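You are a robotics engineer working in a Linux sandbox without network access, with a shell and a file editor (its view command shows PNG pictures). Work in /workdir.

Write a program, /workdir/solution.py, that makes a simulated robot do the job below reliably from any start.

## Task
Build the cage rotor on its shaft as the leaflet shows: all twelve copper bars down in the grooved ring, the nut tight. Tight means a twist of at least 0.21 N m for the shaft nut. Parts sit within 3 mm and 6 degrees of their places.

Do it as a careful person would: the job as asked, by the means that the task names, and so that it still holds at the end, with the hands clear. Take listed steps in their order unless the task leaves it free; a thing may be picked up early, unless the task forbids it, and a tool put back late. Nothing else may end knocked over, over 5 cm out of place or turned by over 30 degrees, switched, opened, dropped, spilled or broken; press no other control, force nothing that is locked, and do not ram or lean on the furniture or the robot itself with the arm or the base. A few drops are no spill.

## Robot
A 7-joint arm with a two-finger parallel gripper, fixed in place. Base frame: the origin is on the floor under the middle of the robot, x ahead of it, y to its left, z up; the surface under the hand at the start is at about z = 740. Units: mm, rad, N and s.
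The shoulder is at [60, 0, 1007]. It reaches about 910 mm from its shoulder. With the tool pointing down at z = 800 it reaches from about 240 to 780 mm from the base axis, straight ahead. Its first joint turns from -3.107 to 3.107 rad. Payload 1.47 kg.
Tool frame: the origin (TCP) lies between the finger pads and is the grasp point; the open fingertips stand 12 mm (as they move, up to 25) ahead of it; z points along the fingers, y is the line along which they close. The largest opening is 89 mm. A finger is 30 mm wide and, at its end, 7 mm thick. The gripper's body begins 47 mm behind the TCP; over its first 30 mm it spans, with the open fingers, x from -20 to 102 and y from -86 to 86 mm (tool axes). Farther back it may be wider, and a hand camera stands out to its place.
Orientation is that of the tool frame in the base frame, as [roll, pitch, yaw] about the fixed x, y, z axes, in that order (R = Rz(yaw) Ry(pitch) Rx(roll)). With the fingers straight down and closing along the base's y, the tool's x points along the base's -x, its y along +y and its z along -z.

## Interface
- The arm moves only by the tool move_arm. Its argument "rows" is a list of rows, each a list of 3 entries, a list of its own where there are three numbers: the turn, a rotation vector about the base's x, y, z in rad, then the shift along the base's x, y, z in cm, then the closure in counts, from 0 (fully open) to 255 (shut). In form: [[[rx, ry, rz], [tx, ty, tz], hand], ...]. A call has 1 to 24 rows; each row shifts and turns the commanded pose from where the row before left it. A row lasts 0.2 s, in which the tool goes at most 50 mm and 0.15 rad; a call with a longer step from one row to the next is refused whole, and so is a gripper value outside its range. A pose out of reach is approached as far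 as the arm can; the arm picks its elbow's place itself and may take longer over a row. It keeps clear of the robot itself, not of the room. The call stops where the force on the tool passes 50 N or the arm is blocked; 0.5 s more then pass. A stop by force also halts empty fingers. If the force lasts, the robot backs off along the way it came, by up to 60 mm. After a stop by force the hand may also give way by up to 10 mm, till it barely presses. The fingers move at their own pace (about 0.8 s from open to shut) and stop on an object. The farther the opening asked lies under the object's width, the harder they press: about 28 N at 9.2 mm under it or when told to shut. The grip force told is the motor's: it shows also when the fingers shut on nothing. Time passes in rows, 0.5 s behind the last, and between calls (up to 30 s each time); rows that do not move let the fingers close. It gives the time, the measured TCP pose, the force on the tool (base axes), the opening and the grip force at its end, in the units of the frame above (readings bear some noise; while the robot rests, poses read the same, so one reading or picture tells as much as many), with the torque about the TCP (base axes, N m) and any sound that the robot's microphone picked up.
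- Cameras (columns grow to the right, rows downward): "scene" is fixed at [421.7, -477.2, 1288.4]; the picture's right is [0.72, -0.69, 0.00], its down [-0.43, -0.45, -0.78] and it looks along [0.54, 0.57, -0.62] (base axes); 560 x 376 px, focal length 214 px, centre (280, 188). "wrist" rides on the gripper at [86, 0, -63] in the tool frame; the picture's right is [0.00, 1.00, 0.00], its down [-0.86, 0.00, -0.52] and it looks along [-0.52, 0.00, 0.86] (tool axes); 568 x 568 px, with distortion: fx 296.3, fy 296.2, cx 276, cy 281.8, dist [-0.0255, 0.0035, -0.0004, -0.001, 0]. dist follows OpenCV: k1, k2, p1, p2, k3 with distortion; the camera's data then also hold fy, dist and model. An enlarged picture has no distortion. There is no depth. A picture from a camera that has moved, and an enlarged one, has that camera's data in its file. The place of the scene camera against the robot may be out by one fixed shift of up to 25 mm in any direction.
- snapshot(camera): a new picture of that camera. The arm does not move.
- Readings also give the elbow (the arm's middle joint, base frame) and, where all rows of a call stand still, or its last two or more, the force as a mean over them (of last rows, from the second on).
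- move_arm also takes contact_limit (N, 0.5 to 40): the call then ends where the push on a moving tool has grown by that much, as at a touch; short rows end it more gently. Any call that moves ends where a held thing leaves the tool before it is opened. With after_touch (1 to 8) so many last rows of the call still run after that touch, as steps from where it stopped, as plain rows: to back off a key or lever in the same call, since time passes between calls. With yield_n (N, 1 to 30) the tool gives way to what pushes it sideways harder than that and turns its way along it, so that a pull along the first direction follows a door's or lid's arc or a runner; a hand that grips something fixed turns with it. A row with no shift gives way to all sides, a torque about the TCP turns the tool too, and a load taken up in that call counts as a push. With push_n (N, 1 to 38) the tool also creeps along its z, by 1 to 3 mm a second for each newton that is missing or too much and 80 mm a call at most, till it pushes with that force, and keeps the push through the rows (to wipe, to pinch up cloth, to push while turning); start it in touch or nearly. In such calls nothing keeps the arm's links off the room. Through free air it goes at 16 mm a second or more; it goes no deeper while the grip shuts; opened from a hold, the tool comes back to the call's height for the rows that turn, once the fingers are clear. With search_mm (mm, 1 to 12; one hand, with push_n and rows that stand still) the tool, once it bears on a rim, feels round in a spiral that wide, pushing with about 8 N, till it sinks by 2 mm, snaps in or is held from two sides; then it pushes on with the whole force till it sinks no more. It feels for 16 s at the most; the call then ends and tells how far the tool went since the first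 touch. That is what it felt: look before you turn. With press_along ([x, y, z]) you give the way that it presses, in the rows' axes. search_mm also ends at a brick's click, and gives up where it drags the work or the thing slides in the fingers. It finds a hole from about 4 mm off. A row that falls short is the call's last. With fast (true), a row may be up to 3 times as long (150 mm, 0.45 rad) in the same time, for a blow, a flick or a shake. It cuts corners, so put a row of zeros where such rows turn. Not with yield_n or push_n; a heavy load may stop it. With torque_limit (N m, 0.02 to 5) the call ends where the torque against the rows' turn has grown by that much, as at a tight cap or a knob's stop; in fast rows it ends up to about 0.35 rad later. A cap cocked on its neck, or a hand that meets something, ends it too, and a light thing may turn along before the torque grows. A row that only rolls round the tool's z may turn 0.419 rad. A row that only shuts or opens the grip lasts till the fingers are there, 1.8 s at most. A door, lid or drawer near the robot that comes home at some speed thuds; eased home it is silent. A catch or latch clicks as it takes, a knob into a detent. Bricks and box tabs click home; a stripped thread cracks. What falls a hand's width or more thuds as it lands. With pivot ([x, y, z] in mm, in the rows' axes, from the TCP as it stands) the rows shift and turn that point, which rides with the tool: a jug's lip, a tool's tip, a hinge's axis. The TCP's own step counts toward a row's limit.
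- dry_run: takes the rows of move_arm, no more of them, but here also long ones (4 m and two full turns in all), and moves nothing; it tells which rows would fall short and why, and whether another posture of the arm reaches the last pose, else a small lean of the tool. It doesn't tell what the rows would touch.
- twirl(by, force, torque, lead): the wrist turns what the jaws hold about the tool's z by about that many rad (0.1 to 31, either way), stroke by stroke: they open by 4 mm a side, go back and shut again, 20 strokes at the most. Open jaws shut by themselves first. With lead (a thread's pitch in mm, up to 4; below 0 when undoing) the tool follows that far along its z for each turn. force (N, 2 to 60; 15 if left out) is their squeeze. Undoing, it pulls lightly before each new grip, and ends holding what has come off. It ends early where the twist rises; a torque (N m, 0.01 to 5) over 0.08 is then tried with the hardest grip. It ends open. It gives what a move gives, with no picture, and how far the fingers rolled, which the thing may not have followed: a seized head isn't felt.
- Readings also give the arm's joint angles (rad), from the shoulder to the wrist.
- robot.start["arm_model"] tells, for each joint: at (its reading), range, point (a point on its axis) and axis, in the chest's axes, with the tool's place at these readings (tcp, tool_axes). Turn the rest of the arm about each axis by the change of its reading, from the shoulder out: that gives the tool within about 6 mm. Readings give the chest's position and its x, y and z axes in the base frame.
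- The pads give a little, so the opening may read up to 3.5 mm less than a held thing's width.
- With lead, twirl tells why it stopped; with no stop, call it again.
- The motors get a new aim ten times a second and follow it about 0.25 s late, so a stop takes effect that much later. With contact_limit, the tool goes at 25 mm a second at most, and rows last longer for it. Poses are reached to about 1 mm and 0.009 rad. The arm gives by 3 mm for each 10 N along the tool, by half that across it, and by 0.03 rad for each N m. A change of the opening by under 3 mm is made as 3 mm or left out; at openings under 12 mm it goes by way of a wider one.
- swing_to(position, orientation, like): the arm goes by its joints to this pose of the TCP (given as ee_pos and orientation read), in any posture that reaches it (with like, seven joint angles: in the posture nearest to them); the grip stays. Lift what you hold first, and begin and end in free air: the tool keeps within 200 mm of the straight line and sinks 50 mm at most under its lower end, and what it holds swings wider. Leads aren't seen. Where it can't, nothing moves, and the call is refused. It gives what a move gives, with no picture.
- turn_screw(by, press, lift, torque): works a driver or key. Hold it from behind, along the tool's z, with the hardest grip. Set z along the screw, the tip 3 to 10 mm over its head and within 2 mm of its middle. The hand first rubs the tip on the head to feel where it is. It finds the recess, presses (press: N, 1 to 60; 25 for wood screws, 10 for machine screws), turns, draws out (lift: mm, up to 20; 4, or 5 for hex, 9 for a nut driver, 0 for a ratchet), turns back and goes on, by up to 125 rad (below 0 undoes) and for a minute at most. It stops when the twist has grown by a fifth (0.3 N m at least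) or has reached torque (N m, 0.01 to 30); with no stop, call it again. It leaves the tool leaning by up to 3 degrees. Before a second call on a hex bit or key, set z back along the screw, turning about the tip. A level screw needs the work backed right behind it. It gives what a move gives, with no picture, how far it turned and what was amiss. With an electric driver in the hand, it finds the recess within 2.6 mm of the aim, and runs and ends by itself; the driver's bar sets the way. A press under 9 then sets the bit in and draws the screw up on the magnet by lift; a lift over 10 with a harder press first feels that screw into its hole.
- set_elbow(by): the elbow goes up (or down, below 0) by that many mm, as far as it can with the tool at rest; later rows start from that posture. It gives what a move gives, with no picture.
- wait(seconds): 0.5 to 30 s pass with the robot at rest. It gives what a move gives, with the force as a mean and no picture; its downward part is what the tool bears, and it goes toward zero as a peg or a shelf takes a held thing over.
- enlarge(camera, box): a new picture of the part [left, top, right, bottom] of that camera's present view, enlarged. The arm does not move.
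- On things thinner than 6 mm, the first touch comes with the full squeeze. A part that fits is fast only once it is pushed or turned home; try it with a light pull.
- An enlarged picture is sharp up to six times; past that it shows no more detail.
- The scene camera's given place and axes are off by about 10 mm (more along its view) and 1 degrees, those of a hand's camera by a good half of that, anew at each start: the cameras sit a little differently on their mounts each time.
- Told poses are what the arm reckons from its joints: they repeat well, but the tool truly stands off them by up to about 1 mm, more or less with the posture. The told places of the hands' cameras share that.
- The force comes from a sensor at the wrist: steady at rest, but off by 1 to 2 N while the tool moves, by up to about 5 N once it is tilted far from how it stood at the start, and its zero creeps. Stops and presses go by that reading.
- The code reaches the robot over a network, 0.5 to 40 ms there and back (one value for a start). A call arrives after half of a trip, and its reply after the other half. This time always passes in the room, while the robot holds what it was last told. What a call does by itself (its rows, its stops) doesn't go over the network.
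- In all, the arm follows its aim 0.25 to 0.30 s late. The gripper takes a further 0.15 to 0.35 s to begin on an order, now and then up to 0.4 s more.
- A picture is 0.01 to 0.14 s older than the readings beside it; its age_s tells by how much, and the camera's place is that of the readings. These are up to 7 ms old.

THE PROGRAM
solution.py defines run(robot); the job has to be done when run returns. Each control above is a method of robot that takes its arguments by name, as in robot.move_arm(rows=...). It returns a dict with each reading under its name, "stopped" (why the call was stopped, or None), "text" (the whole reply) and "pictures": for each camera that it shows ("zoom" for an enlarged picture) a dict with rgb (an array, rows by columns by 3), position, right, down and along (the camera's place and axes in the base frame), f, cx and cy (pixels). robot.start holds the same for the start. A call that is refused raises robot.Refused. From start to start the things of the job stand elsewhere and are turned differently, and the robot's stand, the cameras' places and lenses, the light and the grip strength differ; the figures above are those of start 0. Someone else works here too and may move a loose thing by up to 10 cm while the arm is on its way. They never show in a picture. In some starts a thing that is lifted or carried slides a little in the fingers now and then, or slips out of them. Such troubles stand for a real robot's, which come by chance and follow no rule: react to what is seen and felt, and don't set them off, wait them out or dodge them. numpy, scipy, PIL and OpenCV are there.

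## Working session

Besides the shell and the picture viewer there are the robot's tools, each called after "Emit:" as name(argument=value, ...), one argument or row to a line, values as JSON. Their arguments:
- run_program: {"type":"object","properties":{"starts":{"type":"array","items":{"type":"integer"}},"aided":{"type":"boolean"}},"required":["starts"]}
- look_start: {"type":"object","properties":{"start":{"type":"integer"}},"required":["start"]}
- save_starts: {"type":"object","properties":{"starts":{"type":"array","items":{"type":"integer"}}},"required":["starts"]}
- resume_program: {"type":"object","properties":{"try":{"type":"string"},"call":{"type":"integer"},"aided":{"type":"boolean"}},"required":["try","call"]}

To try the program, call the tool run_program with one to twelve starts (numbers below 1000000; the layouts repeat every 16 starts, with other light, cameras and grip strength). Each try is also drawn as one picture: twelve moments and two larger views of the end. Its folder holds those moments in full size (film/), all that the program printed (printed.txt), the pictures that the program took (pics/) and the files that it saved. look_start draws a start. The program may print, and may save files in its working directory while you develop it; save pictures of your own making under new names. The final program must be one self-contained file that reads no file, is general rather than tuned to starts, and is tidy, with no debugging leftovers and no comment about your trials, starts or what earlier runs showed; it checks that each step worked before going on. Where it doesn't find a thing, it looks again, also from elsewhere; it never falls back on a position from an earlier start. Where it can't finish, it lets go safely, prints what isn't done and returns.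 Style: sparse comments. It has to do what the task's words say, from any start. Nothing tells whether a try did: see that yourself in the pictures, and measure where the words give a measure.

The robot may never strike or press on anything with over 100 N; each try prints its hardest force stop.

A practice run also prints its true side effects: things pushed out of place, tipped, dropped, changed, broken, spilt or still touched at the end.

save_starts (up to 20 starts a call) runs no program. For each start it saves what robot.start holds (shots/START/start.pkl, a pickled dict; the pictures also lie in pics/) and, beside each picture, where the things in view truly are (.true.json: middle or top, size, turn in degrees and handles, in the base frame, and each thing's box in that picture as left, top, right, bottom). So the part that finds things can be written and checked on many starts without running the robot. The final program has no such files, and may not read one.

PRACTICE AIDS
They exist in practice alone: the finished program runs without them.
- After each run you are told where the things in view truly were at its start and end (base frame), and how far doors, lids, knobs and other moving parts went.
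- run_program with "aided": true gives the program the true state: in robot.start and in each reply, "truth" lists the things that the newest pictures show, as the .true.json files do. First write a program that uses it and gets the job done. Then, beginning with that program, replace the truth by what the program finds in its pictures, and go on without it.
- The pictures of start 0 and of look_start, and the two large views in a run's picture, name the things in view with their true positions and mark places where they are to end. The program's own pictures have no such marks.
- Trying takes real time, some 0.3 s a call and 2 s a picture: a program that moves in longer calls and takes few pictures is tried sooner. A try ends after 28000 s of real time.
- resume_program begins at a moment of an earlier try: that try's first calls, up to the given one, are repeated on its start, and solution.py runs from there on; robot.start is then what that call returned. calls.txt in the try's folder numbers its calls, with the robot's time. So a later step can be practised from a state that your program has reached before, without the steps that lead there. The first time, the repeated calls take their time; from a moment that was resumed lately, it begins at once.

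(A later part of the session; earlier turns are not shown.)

Emit:
resume_program(
  try="017_start33",
  call=419,
  aided=true,
)

```text
start 33: the program ran to its end; ended at 1669 s after 487 calls; force stops 0; side effects: none; picture: runs/018_start33/film.png
truly, at the start (base frame, mm): grooved end ring middle [720.0, -151.0, 745.0], turned -46.0 degrees; lamination pack middle [637.0, 152.0, 747.0], turned -76.0 degrees; lamination pack middle [639.0, -32.0, 747.0], turned 33.0 degrees; lamination pack middle [503.0, -26.0, 747.0], turned -84.0 degrees; lamination pack middle [729.0, 243.0, 747.0], turned 98.0 degrees; copper bar middle [597.0, -255.0, 783.0], turned -122.0 degrees; copper bar middle [580.0, -282.0, 783.0], turned -122.0 degrees; copper bar middle [563.0, -309.0, 783.0], turned -122.0 degrees; copper bar middle [546.0, -336.0, 783.0], turned -122.0 degrees; copper bar middle [528.0, -363.0, 783.0], turned -122.0 degrees; copper bar middle [511.0, -390.0, 783.0], turned -122.0 degrees; copper bar middle [634.0, -278.0, 783.0], turned -122.0 degrees; copper bar middle [617.0, -305.0, 783.0], turned -122.0 degrees; copper bar middle [600.0, -332.0, 783.0], turned -122.0 degrees; copper bar middle [583.0, -360.0, 783.0], turned -122.0 degrees; copper bar middle [566.0, -387.0, 783.0], turned -122.0 degrees
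truly, at the end (base frame, mm): grooved end ring middle [625.0, -131.0, 789.0], turned -42.0 degrees; lamination pack middle [625.0, -130.0, 829.0], turned -92.0 degrees; lamination pack middle [625.0, -130.0, 815.0], turned -92.0 degrees; lamination pack middle [625.0, -130.0, 801.0], turned -92.0 degrees; lamination pack middle [625.0, -130.0, 843.0], turned -92.0 degrees; copper bar middle [636.0, -150.0, 825.0], turned -113.0 degrees; copper bar middle [613.0, -150.0, 825.0], turned -136.0 degrees; copper bar middle [603.0, -130.0, 825.0], turned -101.0 degrees; copper bar middle [605.0, -141.0, 825.0], turned -137.0 degrees; copper bar middle [624.0, -153.0, 825.0], turned -90.0 degrees; copper bar middle [644.0, -142.0, 825.0], turned -136.0 degrees; copper bar middle [648.0, -131.0, 825.0], turned -101.0 degrees; copper bar middle [645.0, -120.0, 825.0], turned -115.0 degrees; copper bar middle [606.0, -119.0, 825.0], turned -90.0 degrees; drilled end ring middle [625.0, -131.0, 855.0], turned 148.0 degrees; spacer collar middle [625.0, -130.0, 858.0], turned -155.0 degrees
```

```bash
cd /workdir; grep -vE "^  #[0-9]+ (t[0-9]+ mv|pic)|^on shaft" runs/018_start33/log.txt | cut -c1-260
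```

```text
AIR [ 0.02 -0.07 -0.  ] [0.02 0.02 0.  ] [-0.01 -0.01 -0.01  0.    0.   -0.01 -0.01  0.   -0.01 -0.01 -0.01 -0.01 -0.01  0.   -0.01 -0.01 -0.01  0.   -0.01  0.    0.    0.    0.    0.    0.    0.    0.    0.    0.    0.  ]
AIR5 [ 0.01 -0.07 -0.  ] [0.02 0.02 0.01] [-0.01  0.    0.01 -0.01 -0.01 -0.01  0.    0.    0.    0.  ]
AIRROLL 0.05 0.02 [(np.float64(-0.55), False), (np.float64(1.1), False)]
AIRROLL 0.05 0.04 [(np.float64(-1.1), False), (np.float64(1.1), False)]
AIRROLL 0.05 0.06 [(np.float64(-1.1), False), (np.float64(1.1), False)]
AIRROLL 0.05 0.1 [(np.float64(-1.1), False), (np.float64(1.1), False)]
AIRROLL 0.05 0.15 [(np.float64(-1.1), False), (np.float64(1.1), False)]
AIRROLL 0.14 0.02 [(np.float64(-1.1), False), (np.float64(0.52), True)]
AIRROLL 0.14 0.04 [(np.float64(-0.52), False), (np.float64(1.1), False)]
AIRROLL 0.14 0.06 [(np.float64(-1.1), False), (np.float64(1.1), False)]
AIRROLL 0.14 0.1 [(np.float64(-1.1), False), (np.float64(1.1), False)]
AIRROLL 0.14 0.15 [(np.float64(-1.1), False), (np.float64(1.1), False)]
ANGLE []
  #446 twirl 3 793.2 [ 624.1  -130.4   900.     -0.26    0.     -0.  ] 0.017 the twist at the wrist rose to the torque asked for : 2
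stopped: the twist at the wrist rose to the torque asked for []
ANGLE 0.01 []
  #448 twirl 3 810.3 [ 624.3  -130.3   899.9    -1.34    0.     -0.01] 1.082 the twist at the wrist rose to the torque asked for : 3
stopped: the twist at the wrist rose to the torque asked for []
ANGLE 0.02 []
  #450 twirl 3 831.6 [ 624.4  -130.6   899.1    -3.3    -0.     -0.01] 3.002 None : 3 []
ANGLE 0.04 []
  #452 twirl 3 857.9 [ 624.1  -130.5   899.     -3.16   -0.01   -0.01] 3.002 None : 3 []
ANGLE 0.06 []
  #454 twirl 3 883.1 [ 624.7  -130.5   898.2    -3.03   -0.01   -0.  ] 3.002 None : 3 []
ANGLE 0.08 []
  #456 twirl 3 906.8 [ 623.8  -130.4   897.5    -2.89   -0.01   -0.01] 3.002 None : 3 []
ANGLE 0.12 []
  #458 twirl 3 931.6 [ 623.7  -130.5   896.6    -2.76   -0.01   -0.01] 3.002 None : 3 []
ANGLE 0.16 []
TEXT time: 938.6
ee_pos: [623.7, -130.1, 896.5]
orientation: [-3.126, 0.01, 3.022]
force: [-0.2, -0.5, -0.5]
mean force: [-0.12, -0.38, -0.42]
moment: [0.09, -0.08, 0.01]
opening: 44.0
finger_force: 0.0
joint angles: [0.335, 0.508, -0.672, 1.689, 0.339, 1.052, 2.82]
elbow: [238.9, 27.9, 1243.0]
chest position: [-0.0, 0.1, 1007.1]
chest axes: [[1.0, 0.0, 0.0], [0.0, 1.0, 0.0], [0.0, 0.0, 1.0]]
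fingers rolled: 0.506
strokes: 1
  #466 twirl 25.797 1015.5 [ 623.9  -130.4   893.1    -3.54   -0.01   -0.  ] 19.024 None : 7 []
ANGLE 0.08 5.19 []
  #474 twirl 8.827 1042.7 [ 624.2  -130.3   891.4    -1.26   -0.     -0.  ] 1.972 the twist at the wrist rose to the torque asked for : 3
stopped: the twist at the wrist rose to the torque asked for []
ANGLE 0.08 1.149 []
  #482 twirl 4.51 1063.5 [ 624.3  -130.6   891.4    -0.25    0.     -0.01] 0.0 the twist at the wrist rose to the torque asked for : 2
stopped: the twist at the wrist rose to the torque asked for []
ANGLE 0.08 0.121 []
  #490 twirl 5.472 1082.7 [ 624.8  -130.6   891.1    -0.29   -0.      0.  ] 0.017 the twist at the wrist rose to the torque asked for : 2
stopped: the twist at the wrist rose to the torque asked for []
ANGLE 0.12 0.35 []
  #498 twirl 4.78 1102.6 [ 624.2  -130.6   891.7    -0.27   -0.      0.  ] 0.017 the twist at the wrist rose to the torque asked for : 2
stopped: the twist at the wrist rose to the torque asked for []
ANGLE 0.16 0.186 []
  #506 twirl 4.768 1121.9 [ 624.   -130.5   891.9    -0.3    -0.     -0.01] 0.017 the twist at the wrist rose to the torque asked for : 2
stopped: the twist at the wrist rose to the torque asked for []
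ANGLE 0.2 0.183 []
  #514 twirl 5.725 1141.1 [ 624.5  -130.8   891.6    -0.33   -0.     -0.01] 0.017 the twist at the wrist rose to the torque asked for : 2
stopped: the twist at the wrist rose to the torque asked for []
ANGLE 0.24 0.411 []
  #522 twirl 4.29 1160.5 [ 624.3  -130.3   890.8    -0.46   -0.     -0.  ] 0.175 the twist at the wrist rose to the torque asked for : 2
stopped: the twist at the wrist rose to the torque asked for []
ANGLE 0.28 0.069 []
  #530 twirl 5.435 1179.9 [ 624.3  -130.5   891.6    -0.34   -0.     -0.  ] 0.122 the twist at the wrist rose to the torque asked for : 2
stopped: the twist at the wrist rose to the torque asked for []
ANGLE 0.32 0.342 []
  #538 twirl 4.698 1225.0 [ 624.5  -130.6   890.9    -1.99    0.      0.  ] 4.695 None : 5 []
ANGLE 0.36 0.166 []
  #546 twirl 4.939 1263.5 [ 624.2 -130.4  891.2   -0.7    0.    -0. ] 3.421 the twist at the wrist rose to the torque asked for : 4
stopped: the twist at the wrist rose to the torque asked for []
ANGLE 0.5 0.223 []
  #554 twirl 5.492 1291.6 [ 624.1  -130.7   891.9    -2.56   -0.     -0.01] 5.498 None : 3 []
ANGLE 0.5 0.355 []
ROLL 0.02 0.15 [(np.float64(0.0), True, -0.22), (np.float64(-0.01), True, -0.18), (np.float64(-0.31), True, 0.05)] []
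ROLL 0.02 0.2 [(np.float64(-0.01), True, -0.12), (np.float64(-0.0), True, -0.19), (np.float64(-0.02), True, -0.23)] []
ROLL 0.02 0.25 [(np.float64(-0.33), True, -0.03), (np.float64(-0.01), True, -0.13), (np.float64(-0.01), True, -0.13)] []
ROLL 0.02 0.3 [(np.float64(-0.02), True, -0.19), (np.float64(-0.31), True, -0.09), (np.float64(-0.02), True, -0.11)] []
ROLL 0.02 0.35 [(np.float64(-0.37), True, 0.03), (np.float64(-0.02), True, -0.18), (np.float64(-0.36), True, -0.14)] []
ROLL 0.02 0.4 [(np.float64(-0.45), False, 0.3), (np.float64(-0.45), False, 0.26), (np.float64(-0.45), False, 0.18)] []
ROLL 0.05 0.15 [(np.float64(-0.01), True, -0.12), (np.float64(-0.01), True, -0.14), (np.float64(0.0), True, -0.09)] []
ROLL 0.05 0.2 [(np.float64(-0.01), True, -0.13), (np.float64(-0.01), True, -0.13), (np.float64(0.0), True, -0.1)] []
ROLL 0.05 0.25 [(np.float64(-0.02), True, -0.1), (np.float64(-0.45), False, 0.34), (np.float64(-0.01), True, -0.15)] []
ROLL 0.05 0.3 [(np.float64(-0.04), True, -0.07), (np.float64(-0.02), True, -0.13), (np.float64(-0.45), False, 0.25)] []
ROLL 0.05 0.35 [(np.float64(-0.45), False, 0.22), (np.float64(-0.36), True, -0.04), (np.float64(-0.45), False, 0.3)] []
ROLL 0.05 0.4 [(np.float64(-0.45), False, 0.21), (np.float64(-0.45), False, 0.25), (np.float64(-0.45), False, 0.25)] []
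ROLL 0.14 0.15 [(np.float64(-0.02), True, -0.16), (np.float64(0.01), True, -0.18), (np.float64(-0.02), True, -0.15)] []
ROLL 0.14 0.2 [(np.float64(-0.07), True, -0.1), (np.float64(-0.45), False, 0.27), (np.float64(-0.03), True, -0.18)] []
ROLL 0.14 0.25 [(np.float64(-0.06), True, -0.09), (np.float64(-0.02), True, -0.09), (np.float64(-0.45), False, 0.32)] []
ROLL 0.14 0.3 [(np.float64(-0.05), True, -0.1), (np.float64(-0.03), True, -0.1), (np.float64(-0.45), False, 0.27)] []
ROLL 0.14 0.35 [(np.float64(-0.06), True, -0.03), (np.float64(-0.04), True, -0.12), (np.float64(-0.45), False, 0.28)] []
ROLL 0.14 0.4 [(np.float64(-0.45), False, 0.23), (np.float64(-0.45), False, 0.32), (np.float64(-0.45), False, 0.3)] []
```

```bash
cd /workdir; for r in runs/01[67]_start*; do echo -n "$(basename $r) "; grep -oE "op (5[678]|2[89])\.[0-9] [0-9.]+" $r/log.txt | awk '$3>5{s+=$3;n++} END{printf "%.1f | ", s/n}'; done; echo; F='grep -v "pic drift" | sed -E "s/ err \[[^]]*\] J \[[^]]*\]//; s/the force on the tool changed.*//" | cut -c1-170'; sed -n 296,345p runs/017_start29/log.txt | eval $F; echo; sed -n 380,440p runs/017_start33/log.txt | eval $F
```

```text
016_start16 22.7 | 016_start17 27.4 | 016_start18 27.4 | 016_start19 27.5 | 016_start20 26.5 | 016_start21 27.5 | 016_start22 27.3 | 016_start23 27.0 | 016_start24 27.2 | 016_start25 27.4 | 016_start26 21.6 | 016_start27 27.4 | 017_start28 27.4 | 017_start29 27.2 | 017_start30 27.5 | 017_start31 27.3 | 017_start33 27.2 | 017_start35 22.6 | 017_start38 23.4 | 017_start43 26.5 | 
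bar in hole 1 0.917 0.876
=== STEP 8 after call 177
  #178 t266 mv [ 584.59 -226.95  857.68   -1.8     0.      0.  ] F [-0.4  0.2 -0.6] op 16.0 0.1
bar 5 [-0.94  0.74  0.  ] 0.944 [-1.8 -0.   0. ]
  #180 t268 mv [ 583.65 -226.21  819.68   -1.8     0.      0.  ] F [-0.3  0.1 -0.4] op 16.0 0.2
  #182 t270 mv [ 584.42 -225.61  820.31   -1.8    -0.      0.  ] F [-0.5  0.  -0.4] op 5.9 27.0
  #183 t271 mv [ 584.42 -225.61  860.31   -1.8    -0.      0.  ] F [-0.3  0.3 -0.3] op 5.9 26.9
hole 814.567 2 -2.083
  #184 t273 mv [ 511.17 -104.6   983.31   -2.08   -0.      0.  ] F [-0.3  0.2 -0.9] op 5.9 26.6
in hand copper bar 0.985 [-6.28  0.43 36.8 ] [ 0.    0.43 -0.5 ] [ 0.  0. -0.] 
  #186 t274 mv [ 511.55 -104.81  982.57   -2.08   -0.      0.  ] F [-0.3  0.1 -0.7] op 5.9 26.8
  #187 t277 mv [ 511.55 -104.81  927.81   -2.08   -0.      0.  ] F [ 0.   0.  -0.8] op 5.9 26.1
in hand copper bar 0.988 [-5.96  0.5  36.86] [0.32 0.07 0.05] [0.03 0.79 0.  ] 
   feed from 853.802 to 815.083 fix [-0.32  0.21 -0.09 -0.12  0.7  -0.33] aside [0. 0. 0. 0. 0. 0.]
  #189 t280 mv [ 511.5  -105.    888.86   -2.08    0.01   -0.01] F [-0.7  0.3 -0.5] op 5.9 27.2 stopped in row 8: 
  #190 t281 mv [ 511.5  -105.    909.41   -2.08    0.01   -0.01] F [-0.2  0.1 -0.5] op 16.0 0.1
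  #191 t282 mv [ 511.5  -105.    931.18   -2.08    0.01   -0.01] F [-0.4  0.1 -0.7] op 16.0 0.0
  #192 t283 mv [ 510.82 -105.27  930.68   -2.08    0.      0.  ] F [-0.2 -0.1 -0.6] op 16.0 0.0
bar in hole 2 0.451 3.545
  #194 t284 mv [ 510.82 -105.27  960.68   -2.08    0.      0.  ] F [-0.3  0.1 -0.7] op 16.0 0.1
bar in hole 2 0.931 46.347
  #196 t285 mv [ 510.54 -105.78  960.42   -2.08    0.      0.  ] F [-0.2  0.  -0.8] op 0.0 22.6
  #197 t286 mv [ 510.82 -105.27  939.03   -2.08    0.      0.  ] F [-0.5  0.1 -0.7] op 0.0 22.5
  #198 t291 mv [ 510.82 -105.27  886.98   -2.08    0.      0.  ] F [-0.9  0.1  0.5] op 0.0 21.4
  #199 t292 mv [ 510.82 -105.27  930.28   -2.08    0.      0.  ] F [-0.4  0.2 -0.5] op 0.0 22.3
  #200 t293 mv [ 510.82 -105.27  930.68   -2.08    0.      0.  ] F [-0.3  0.3 -0.4] op 0.0 22.7
bar in hole 2 0.958 0.536
=== STEP 9 after call 201
  #202 t295 mv [ 552.41 -296.94  857.68   -1.53    0.      0.  ] F [-0.5 -0.2 -0.8] op 16.8 0.0
bar 9 [-1.42  1.23  0.  ] 0.919 [-1.53 -0.   -0.  ]
  #204 t298 mv [ 550.99 -295.71  819.68   -1.53    0.      0.  ] F [-0.2  0.3 -0.4] op 16.8 0.0
  #206 t299 mv [ 551.64 -296.01  819.     -1.53    0.      0.  ] F [-0.2  0.4 -0.5] op 5.9 26.7
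  #207 t300 mv [ 551.64 -296.01  859.     -1.53    0.      0.  ] F [-0.1  0.2 -0.8] op 5.9 27.0
hole 815.86 3 -1.559
  #208 t303 mv [ 525.53 -109.39  982.     -1.56    0.      0.  ] F [-0.3  0.  -0.8] op 5.9 26.7
in hand copper bar 0.985 [-7.12  0.49 36.02] [0.13 0.49 0.  ] [0.01 0.33 0.  ] 
  #210 t304 mv [ 526.01 -109.46  982.67   -1.56    0.01    0.  ] F [-0.4  0.4 -0.7] op 5.9 27.2
  #211 t307 mv [ 526.01 -109.46  926.96   -1.56    0.01    0.  ] F [-0.3  0.6 -0.8] op 5.9 27.1

  #244 t370 mv [ 649.25 -146.85  931.11   -0.54    0.      0.01] F [ 0.   0.1 -0.2] op 15.9 0.1
  #245 t371 mv [ 649.2  -146.38  930.68   -0.54    0.      0.  ] F [-0.1  0.3  0.2] op 15.9 0.0
bar in hole 5 1.0 0.822
=== STEP 12 after call 246
  #247 t374 mv [ 604.55 -335.1   857.68   -0.25    0.      0.  ] F [0.  0.1 0.3] op 15.9 0.0
bar 3 [7.36 4.31 0.  ] 0.655 [-0.25 -0.   -0.  ]
  #249 t376 mv [ 611.91 -330.79  819.68   -0.25    0.      0.  ] F [0.2 0.2 1.3] op 15.9 0.1 stopped in row 9: 
LOST something is in the way of a bar
  #250 t377 mv [ 611.91 -330.79  925.99   -0.25    0.      0.  ] F [-0.1  0.1  0.3] op 15.9 0.1
  #251 t380 mv [ 355.48 -238.94 1100.     -0.68   -0.39   -0.48] F [-0.9  0.1  1. ] op 88.8 0.1
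  #255 t383 mv [ 435.73  -56.79 1100.     -0.15   -0.09   -0.61] F [-0.8  0.3  0.8] op 88.8 0.1
  #259 t385 mv [ 412.89  140.95 1100.      0.38    0.23   -0.58] F [-0.3 -0.1  0.2] op 88.8 0.1
rack [ 570.9  -335.05  770.  ] {0, 1, 2, 3, 4, 5} loose [('drill', [507.5, 106.1], 1.0), ('shaft', [695.9, -238.8], 1.0), ('space', [673.3, -485.6], 0.98)]
  #263 t401 mv [ 604.84 -335.35  857.68   -0.25    0.      0.  ] F [-0.1  0.3 -0.2] op 17.8 0.1
bar 3 [0.13 3.13 0.  ] 0.814 [-0.25 -0.   -0.  ]
  #265 t404 mv [ 604.97 -332.23  819.68   -0.25    0.      0.  ] F [-0.1 -0.1 -0.1] op 17.8 0.0
  #267 t405 mv [ 604.31 -332.14  819.37   -0.26    0.     -0.  ] F [-0.6 -1.3 -0.2] op 5.9 27.0
  #268 t406 mv [ 604.31 -332.14  859.37   -0.26    0.     -0.  ] F [ 0.1 -0.2 -0.1] op 5.9 26.8
hole 815.521 6 -0.013
  #269 t410 mv [ 652.67 -131.62  982.37   -0.01   -0.     -0.  ] F [-0.3  0.4 -0.3] op 5.9 26.8
in hand copper bar 0.988 [-6.35 -0.57 36.22] [ 0.07 -0.57 -0.14] [-0.02  0.17 -0.  ] 
  #271 t411 mv [ 652.71 -132.18  981.93   -0.01    0.      0.  ] F [ 0.   0.  -0.3] op 5.9 27.0
  #272 t414 mv [ 652.71 -132.18  927.21   -0.01    0.      0.  ] F [ 0.  -0.1  0. ] op 5.9 27.0
in hand copper bar 0.981 [-6.15 -0.49 36.59] [0.2  0.08 0.37] [-0.05  0.51 -0.  ] 
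   feed from 853.74 to 815.33 fix [-0.27 -0.02 -0.06 -0.15  0.07  0.5 ] aside [0. 0. 0. 0. 0. 0.]
  #274 t418 mv [ 652.83 -132.07  888.86   -0.01    0.      0.01] F [-0.1  0.  -0.3] op 5.9 27.3
  #275 t419 mv [ 652.83 -132.07  888.86   -0.01    0.      0.01] F [-0.3  0.  -0.2] op 15.9 0.1
  #276 t420 mv [ 652.83 -132.07  931.13   -0.01    0.      0.01] F [-0.2 -0.2 -0.3] op 15.9 0.2
  #277 t421 mv [ 653.34 -131.68  930.68   -0.01    0.      0.  ] F [ 0.1 -0.1 -0.1] op 15.9 0.0
bar in hole 6 0.972 0.392
=== STEP 13 after call 278
  #279 t424 mv [ 586.82 -357.12  857.68    0.49    0.      0.  ] F [ 0.   0.1 -0.2] op 15.9 0.1
bar 2 [3.28 4.24 0.  ] 0.656 [ 0.49  0.   -0.  ]
  #281 t427 mv [ 590.1  -352.87  819.68    0.49    0.      0.  ] F [0.1 0.1 0.2] op 15.9 0.0
  #283 t428 mv [ 590.28 -352.97  819.51    0.5     0.     -0.01] F [ 0.  -0.1 -0.1] op 5.9 26.3
  #284 t429 mv [ 590.28 -352.97  859.51    0.5     0.     -0.01] F [ 0.2  0.  -0.2] op 5.9 26.9
hole 815.434 7 0.511
  #285 t432 mv [ 649.69 -116.87  982.51    0.51    0.     -0.  ] F [ 0.2  0.1 -0.2] op 5.9 27.4
in hand copper bar 0.987 [-7.89 -0.38 35.14] [-0.58 -0.38 -1.33] [ 0.15 -1.59 -0.  ] 
  #287 t434 mv [ 649.59 -117.48  982.87    0.51    0.02   -0.03] F [-0.1 -0.1  0. ] op 5.9 27.1
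  #288 t437 mv [ 649.59 -117.48  926.38    0.51    0.02   -0.03] F [ 0.1  0.1 -0.2] op 5.9 26.8
```

```bash
cd /workdir && wc -l src/*.py && diff -r src dev/src_1430 && echo same
```

```text
  152 src/a_head.py
  104 src/b_view.py
  575 src/c_find.py
  154 src/d_arm.py
  170 src/e_room.py
  533 src/f_job.py
  291 src/g_build.py
    2 src/z_run.py
 1981 total
same
```

```bash
cd /workdir && cat src/a_head.py src/b_view.py
```

```text
"""Builds a cage rotor: grooved ring, four packs, twelve bars, drilled ring, collar, nut.

Units are mm, rad and N, in the robot's base frame. A frame is a 4x4 matrix; a stance
of the tool is [x, y, z, yaw, lean x, lean y], where yaw points toward the hand camera.
"""
import contextlib
import itertools
from dataclasses import dataclass

import cv2
import numpy as np
from scipy.spatial import ConvexHull
from scipy.spatial.transform import Rotation

X, Y, Z = np.eye(3)
TABLE = 740.0
SHOULDER = np.array([60.0, 0.0, 1007.0])

# The fixture, as heights over the floor.
PLATE_TOP, CHUCK_TOP, SHOULDER_TOP = TABLE + 12, TABLE + 44, TABLE + 54
STACK_TOP, THREAD_TOP, SHAFT_TOP = TABLE + 110, TABLE + 141, TABLE + 151
BAR_SEAT, NUT_START = TABLE + 48, TABLE + 135
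HOLE_CIRCLE, THREAD_PITCH = 22.5, 1.5
HOLE_ANGLES = np.arange(12) * np.pi / 6
BOLTS = np.array([[x, y, 0] for x in (-43, 43) for y in (-53, 53)])

RACK_TOP, BAR_IN_RACK = TABLE + 30, TABLE + 6
RACK_HALF = (98.0, 36.0)
RACK_HOLES = np.array([[32 * (i - 2.5), y, 0] for y in (-22, 22) for i in range(6)])

SPOTS = np.stack(np.meshgrid(np.arange(200, 1150, 4.0), np.arange(-850, 750, 4.0), TABLE), axis=-1)[:, :, 0]


@dataclass(frozen=True)
class Kind:
    name: str
    radius: float
    height: float
    bore: float = 0.0
    hole: float = 0.0
    copper: bool = False
    gap: float = 2.0  # from its underside up to the fingertips


GROOVED = Kind('grooved ring', 29, 10, 16, copper=True)
PACK = Kind('lamination pack', 29, 14, 8.2, hole=3.3)
BAR = Kind('copper bar', 3, 74, copper=True)
LYING_BAR = Kind('section of a lying bar', 3, 6, gap=0.6)
DRILLED = Kind('drilled ring', 29, 10, 16, hole=3.5, copper=True)
COLLAR = Kind('spacer collar', 13, 16, 8.25, gap=4)
NUT = Kind('shaft nut', 14.7, 12, 8.2)


class Failed(Exception):
    """A step didn't work."""


def log(*words):  #D
    with open('log.txt', 'a') as file:  #D
        with np.printoptions(precision=2, suppress=True, linewidth=200):  #D
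            print(*[round(float(w), 3) if isinstance(w, (float, np.floating)) else w for w in words], file=file)  #D
#D
#D
# ---------------------------------------------------------------- geometry

def norm(v):
    return float(np.linalg.norm(v))


def unit(v):
    return v / np.maximum(np.linalg.norm(v, axis=-1, keepdims=True), 1e-9)


def wrap(angle, period=2 * np.pi):
    return (angle + period / 2) % period - period / 2


def heading(angle):
    return np.array([np.cos(angle), np.sin(angle), 0.0])


def bearing(v):
    return float(np.arctan2(v[1], v[0]))


def rotation(vector):
    return Rotation.from_rotvec(vector).as_matrix()


def turn_of(matrix):
    return Rotation.from_matrix(matrix).as_rotvec()


def swing(a, b):
    """The shortest turn from direction a to direction b."""
    axis = np.cross(a, b)
    return axis / max(norm(axis), 1e-12) * np.arctan2(norm(axis), a @ b)


def frame(position, axes=np.eye(3)):
    result = np.eye(4)
    result[:3, :3], result[:3, 3] = axes, position
    return result


def upright(position, yaw=0.0):
    return frame(position, rotation(yaw * Z))


def inverse(pose):
    return np.linalg.inv(pose)


def carry(pose, points):
    return np.asarray(points) @ pose[:3, :3].T + pose[:3, 3]


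def nudged(pose, twist):
    """The pose shifted, and turned about its own origin, along the base's axes."""
    return frame(pose[:3, 3] + twist[:3], rotation(twist[3:]) @ pose[:3, :3])


def tilt_of(pose):
    return float(np.arccos(min(1.0, abs(pose[2, 2]))))


def azimuth(position):
    return bearing(position[:2] - SHOULDER[:2])


def stance(position, yaw, tilt=0.0):
    """A positive tilt raises the camera and points the fingers toward its side."""
    position = np.asarray(position, float)
    yaw = azimuth(position) + wrap(yaw - azimuth(position))
    return np.r_[position, yaw, tilt * np.sin(yaw), -tilt * np.cos(yaw)]


def frame_of(q):
    return frame(q[:3], rotation([q[4], q[5], 0]) @ rotation(q[3] * Z) @ np.diag([1.0, -1, -1]))


def stance_of(pose, near_yaw=None):
    lean = swing(-Z, pose[:3, 2])
    yaw = bearing(rotation(-lean) @ pose[:3, 0])
    near_yaw = azimuth(pose[:3, 3]) if near_yaw is None else near_yaw
    return np.r_[pose[:3, 3], near_yaw + wrap(yaw - near_yaw), lean[:2]]


def shifted(q, by):
    return np.r_[q[:3] + by, q[3:]]


# ---------------------------------------------------------------- pictures

def told_frame(picture):
    u, _, v = np.linalg.svd(np.transpose([picture['right'], picture['down'], picture['along']]))
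    return frame(picture['position'], u @ v)


def mounted(told, mount):
    return told @ frame(mount[:3], rotation(mount[3:]))


def sample(image, pixels):
    flat = np.asarray(pixels, np.float32).reshape(-1, 2)
    padded = np.vstack([flat, np.zeros((-len(flat) % 1024, 2), np.float32)]).reshape(-1, 1024, 2)
    values = cv2.remap(image, padded, None, cv2.INTER_LINEAR, borderMode=cv2.BORDER_REPLICATE)
    return values.reshape(-1, *image.shape[2:])[:len(flat)].reshape(*pixels.shape[:-1], *image.shape[2:])


def edge_field(tones):
    """Edge directions as double-angle vectors, whose length saturates for clear edges."""
    gx = cv2.Sobel(tones, cv2.CV_32F, 1, 0, scale=1 / 8)
    gy = cv2.Sobel(tones, cv2.CV_32F, 0, 1, scale=1 / 8)
    xx, yy, xy = (gx * gx).sum(2), (gy * gy).sum(2), (gx * gy).sum(2)
    floor = max(0.15 ** 2, 6 * float(np.median(xx + yy)))
    return np.dstack([xx - yy, 2 * xy]) / (xx + yy + floor)[..., None], np.sqrt(floor)


class View:
    """One picture with its camera; mount is the shared correction of the camera's pose."""

    def __init__(self, picture, mount):
        self.rgb = np.asarray(picture['rgb'], np.float32)
        self.f, self.centre = picture['f'], np.array([picture['cx'], picture['cy']])
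        self.told, self.mount = told_frame(picture), mount
        self.tones = cv2.GaussianBlur(np.sqrt(self.rgb + 4), (0, 0), 0.8)
        self.field, self.grain = edge_field(self.tones)

    @property
    def pose(self):
        return mounted(self.told, self.mount)

    @property
    def eye(self):
        return self.pose[:3, 3]

    def project(self, points):
        seen = carry(inverse(self.pose), points)
        return seen[..., :2] / np.maximum(seen[..., 2:], 1) * self.f + self.centre

    def inside(self, pixels, border=3):
        return ((pixels > border) & (pixels < np.array(self.rgb.shape[1::-1]) - 1 - border)).all(-1)

    def scale(self, point):
        """Pixels to the millimetre."""
        return self.f / max(carry(inverse(self.pose), point)[2], 20)

    def on_plane(self, pixels, z):
        rays = np.c_[(np.reshape(pixels, (-1, 2)) - self.centre) / self.f, np.ones(np.size(pixels) // 2)]
        rays = rays @ self.pose[:3, :3].T
        return self.eye + rays * ((z - self.eye[2]) / np.minimum(rays[:, 2], -0.3))[:, None]

    def colour(self, points):
        return sample(self.rgb, self.project(points))

    def plan(self, z):
        """The picture laid on the plane z, one pixel to the mm, with its validity and origin."""
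        rows, columns = self.rgb.shape[:2]
        corners = self.on_plane([[0, 0], [columns, 0], [0, rows], [columns, rows]], z)[:, :2]
        low = np.maximum(corners.min(0), [120, -800]).astype(int)
        high = np.maximum(np.minimum(corners.max(0), [1080, 620]).astype(int), low + 80)
        x, y = np.meshgrid(np.arange(low[0], high[0]), np.arange(low[1], high[1]))
        pixels = self.project(np.dstack([x, y, np.full(x.shape, z)]))
        blur = 0.4 * self.scale(np.r_[(low + high) / 2, z])
        return sample(cv2.GaussianBlur(self.rgb, (0, 0), blur), pixels), self.inside(pixels), low

    def normals(self, points, tangents):
        pixels = self.project(points)
        along = self.project(points + 0.01 * tangents) - pixels
        along /= np.maximum(np.linalg.norm(along, axis=-1, keepdims=True), 1e-12)
        return pixels, along[..., ::-1] * [-1, 1]

    def agreement(self, points, tangents, field=None):
        """How clearly an edge of the expected direction runs through each point."""
        pixels, normal = self.normals(points, tangents)
        found = sample(self.field if field is None else field, pixels)
        nx, ny = normal[..., 0], normal[..., 1]
        return (found[..., 0] * (nx * nx - ny * ny) + found[..., 1] * 2 * nx * ny) * self.inside(pixels)

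    def edge_offsets(self, points, tangents, spread):
        """For each point: pixels per mm of its motion, pixels to the edge nearby, and a weight."""
        pixels, normal = self.normals(points, tangents)
        steps = np.linspace(-2.5 * spread - 1, 2.5 * spread + 1, int(min(61, 10 * spread + 9)))
        line = pixels[:, None] + normal[:, None] * steps[:, None]
        side = max(0.7, spread / 12) * normal[:, None]
        strength = np.linalg.norm(sample(self.tones, line + side) - sample(self.tones, line - side), axis=2)
        pull = strength ** 3 * np.exp(-steps ** 2 / (2 * spread ** 2)) + 1e-12
        offset = (pull * steps).sum(1) / pull.sum(1)
        strength = (pull * strength).sum(1) / pull.sum(1)
        weight = self.inside(pixels) * strength ** 2 / (strength ** 2 + (4 * self.grain) ** 2)
        slope = np.stack([((self.project(points + 0.01 * axis) - pixels) * normal).sum(1) / 0.01
                          for axis in (X, Y, Z)], axis=1)
        return slope, offset, weight / (1 + (offset / spread) ** 2)
```

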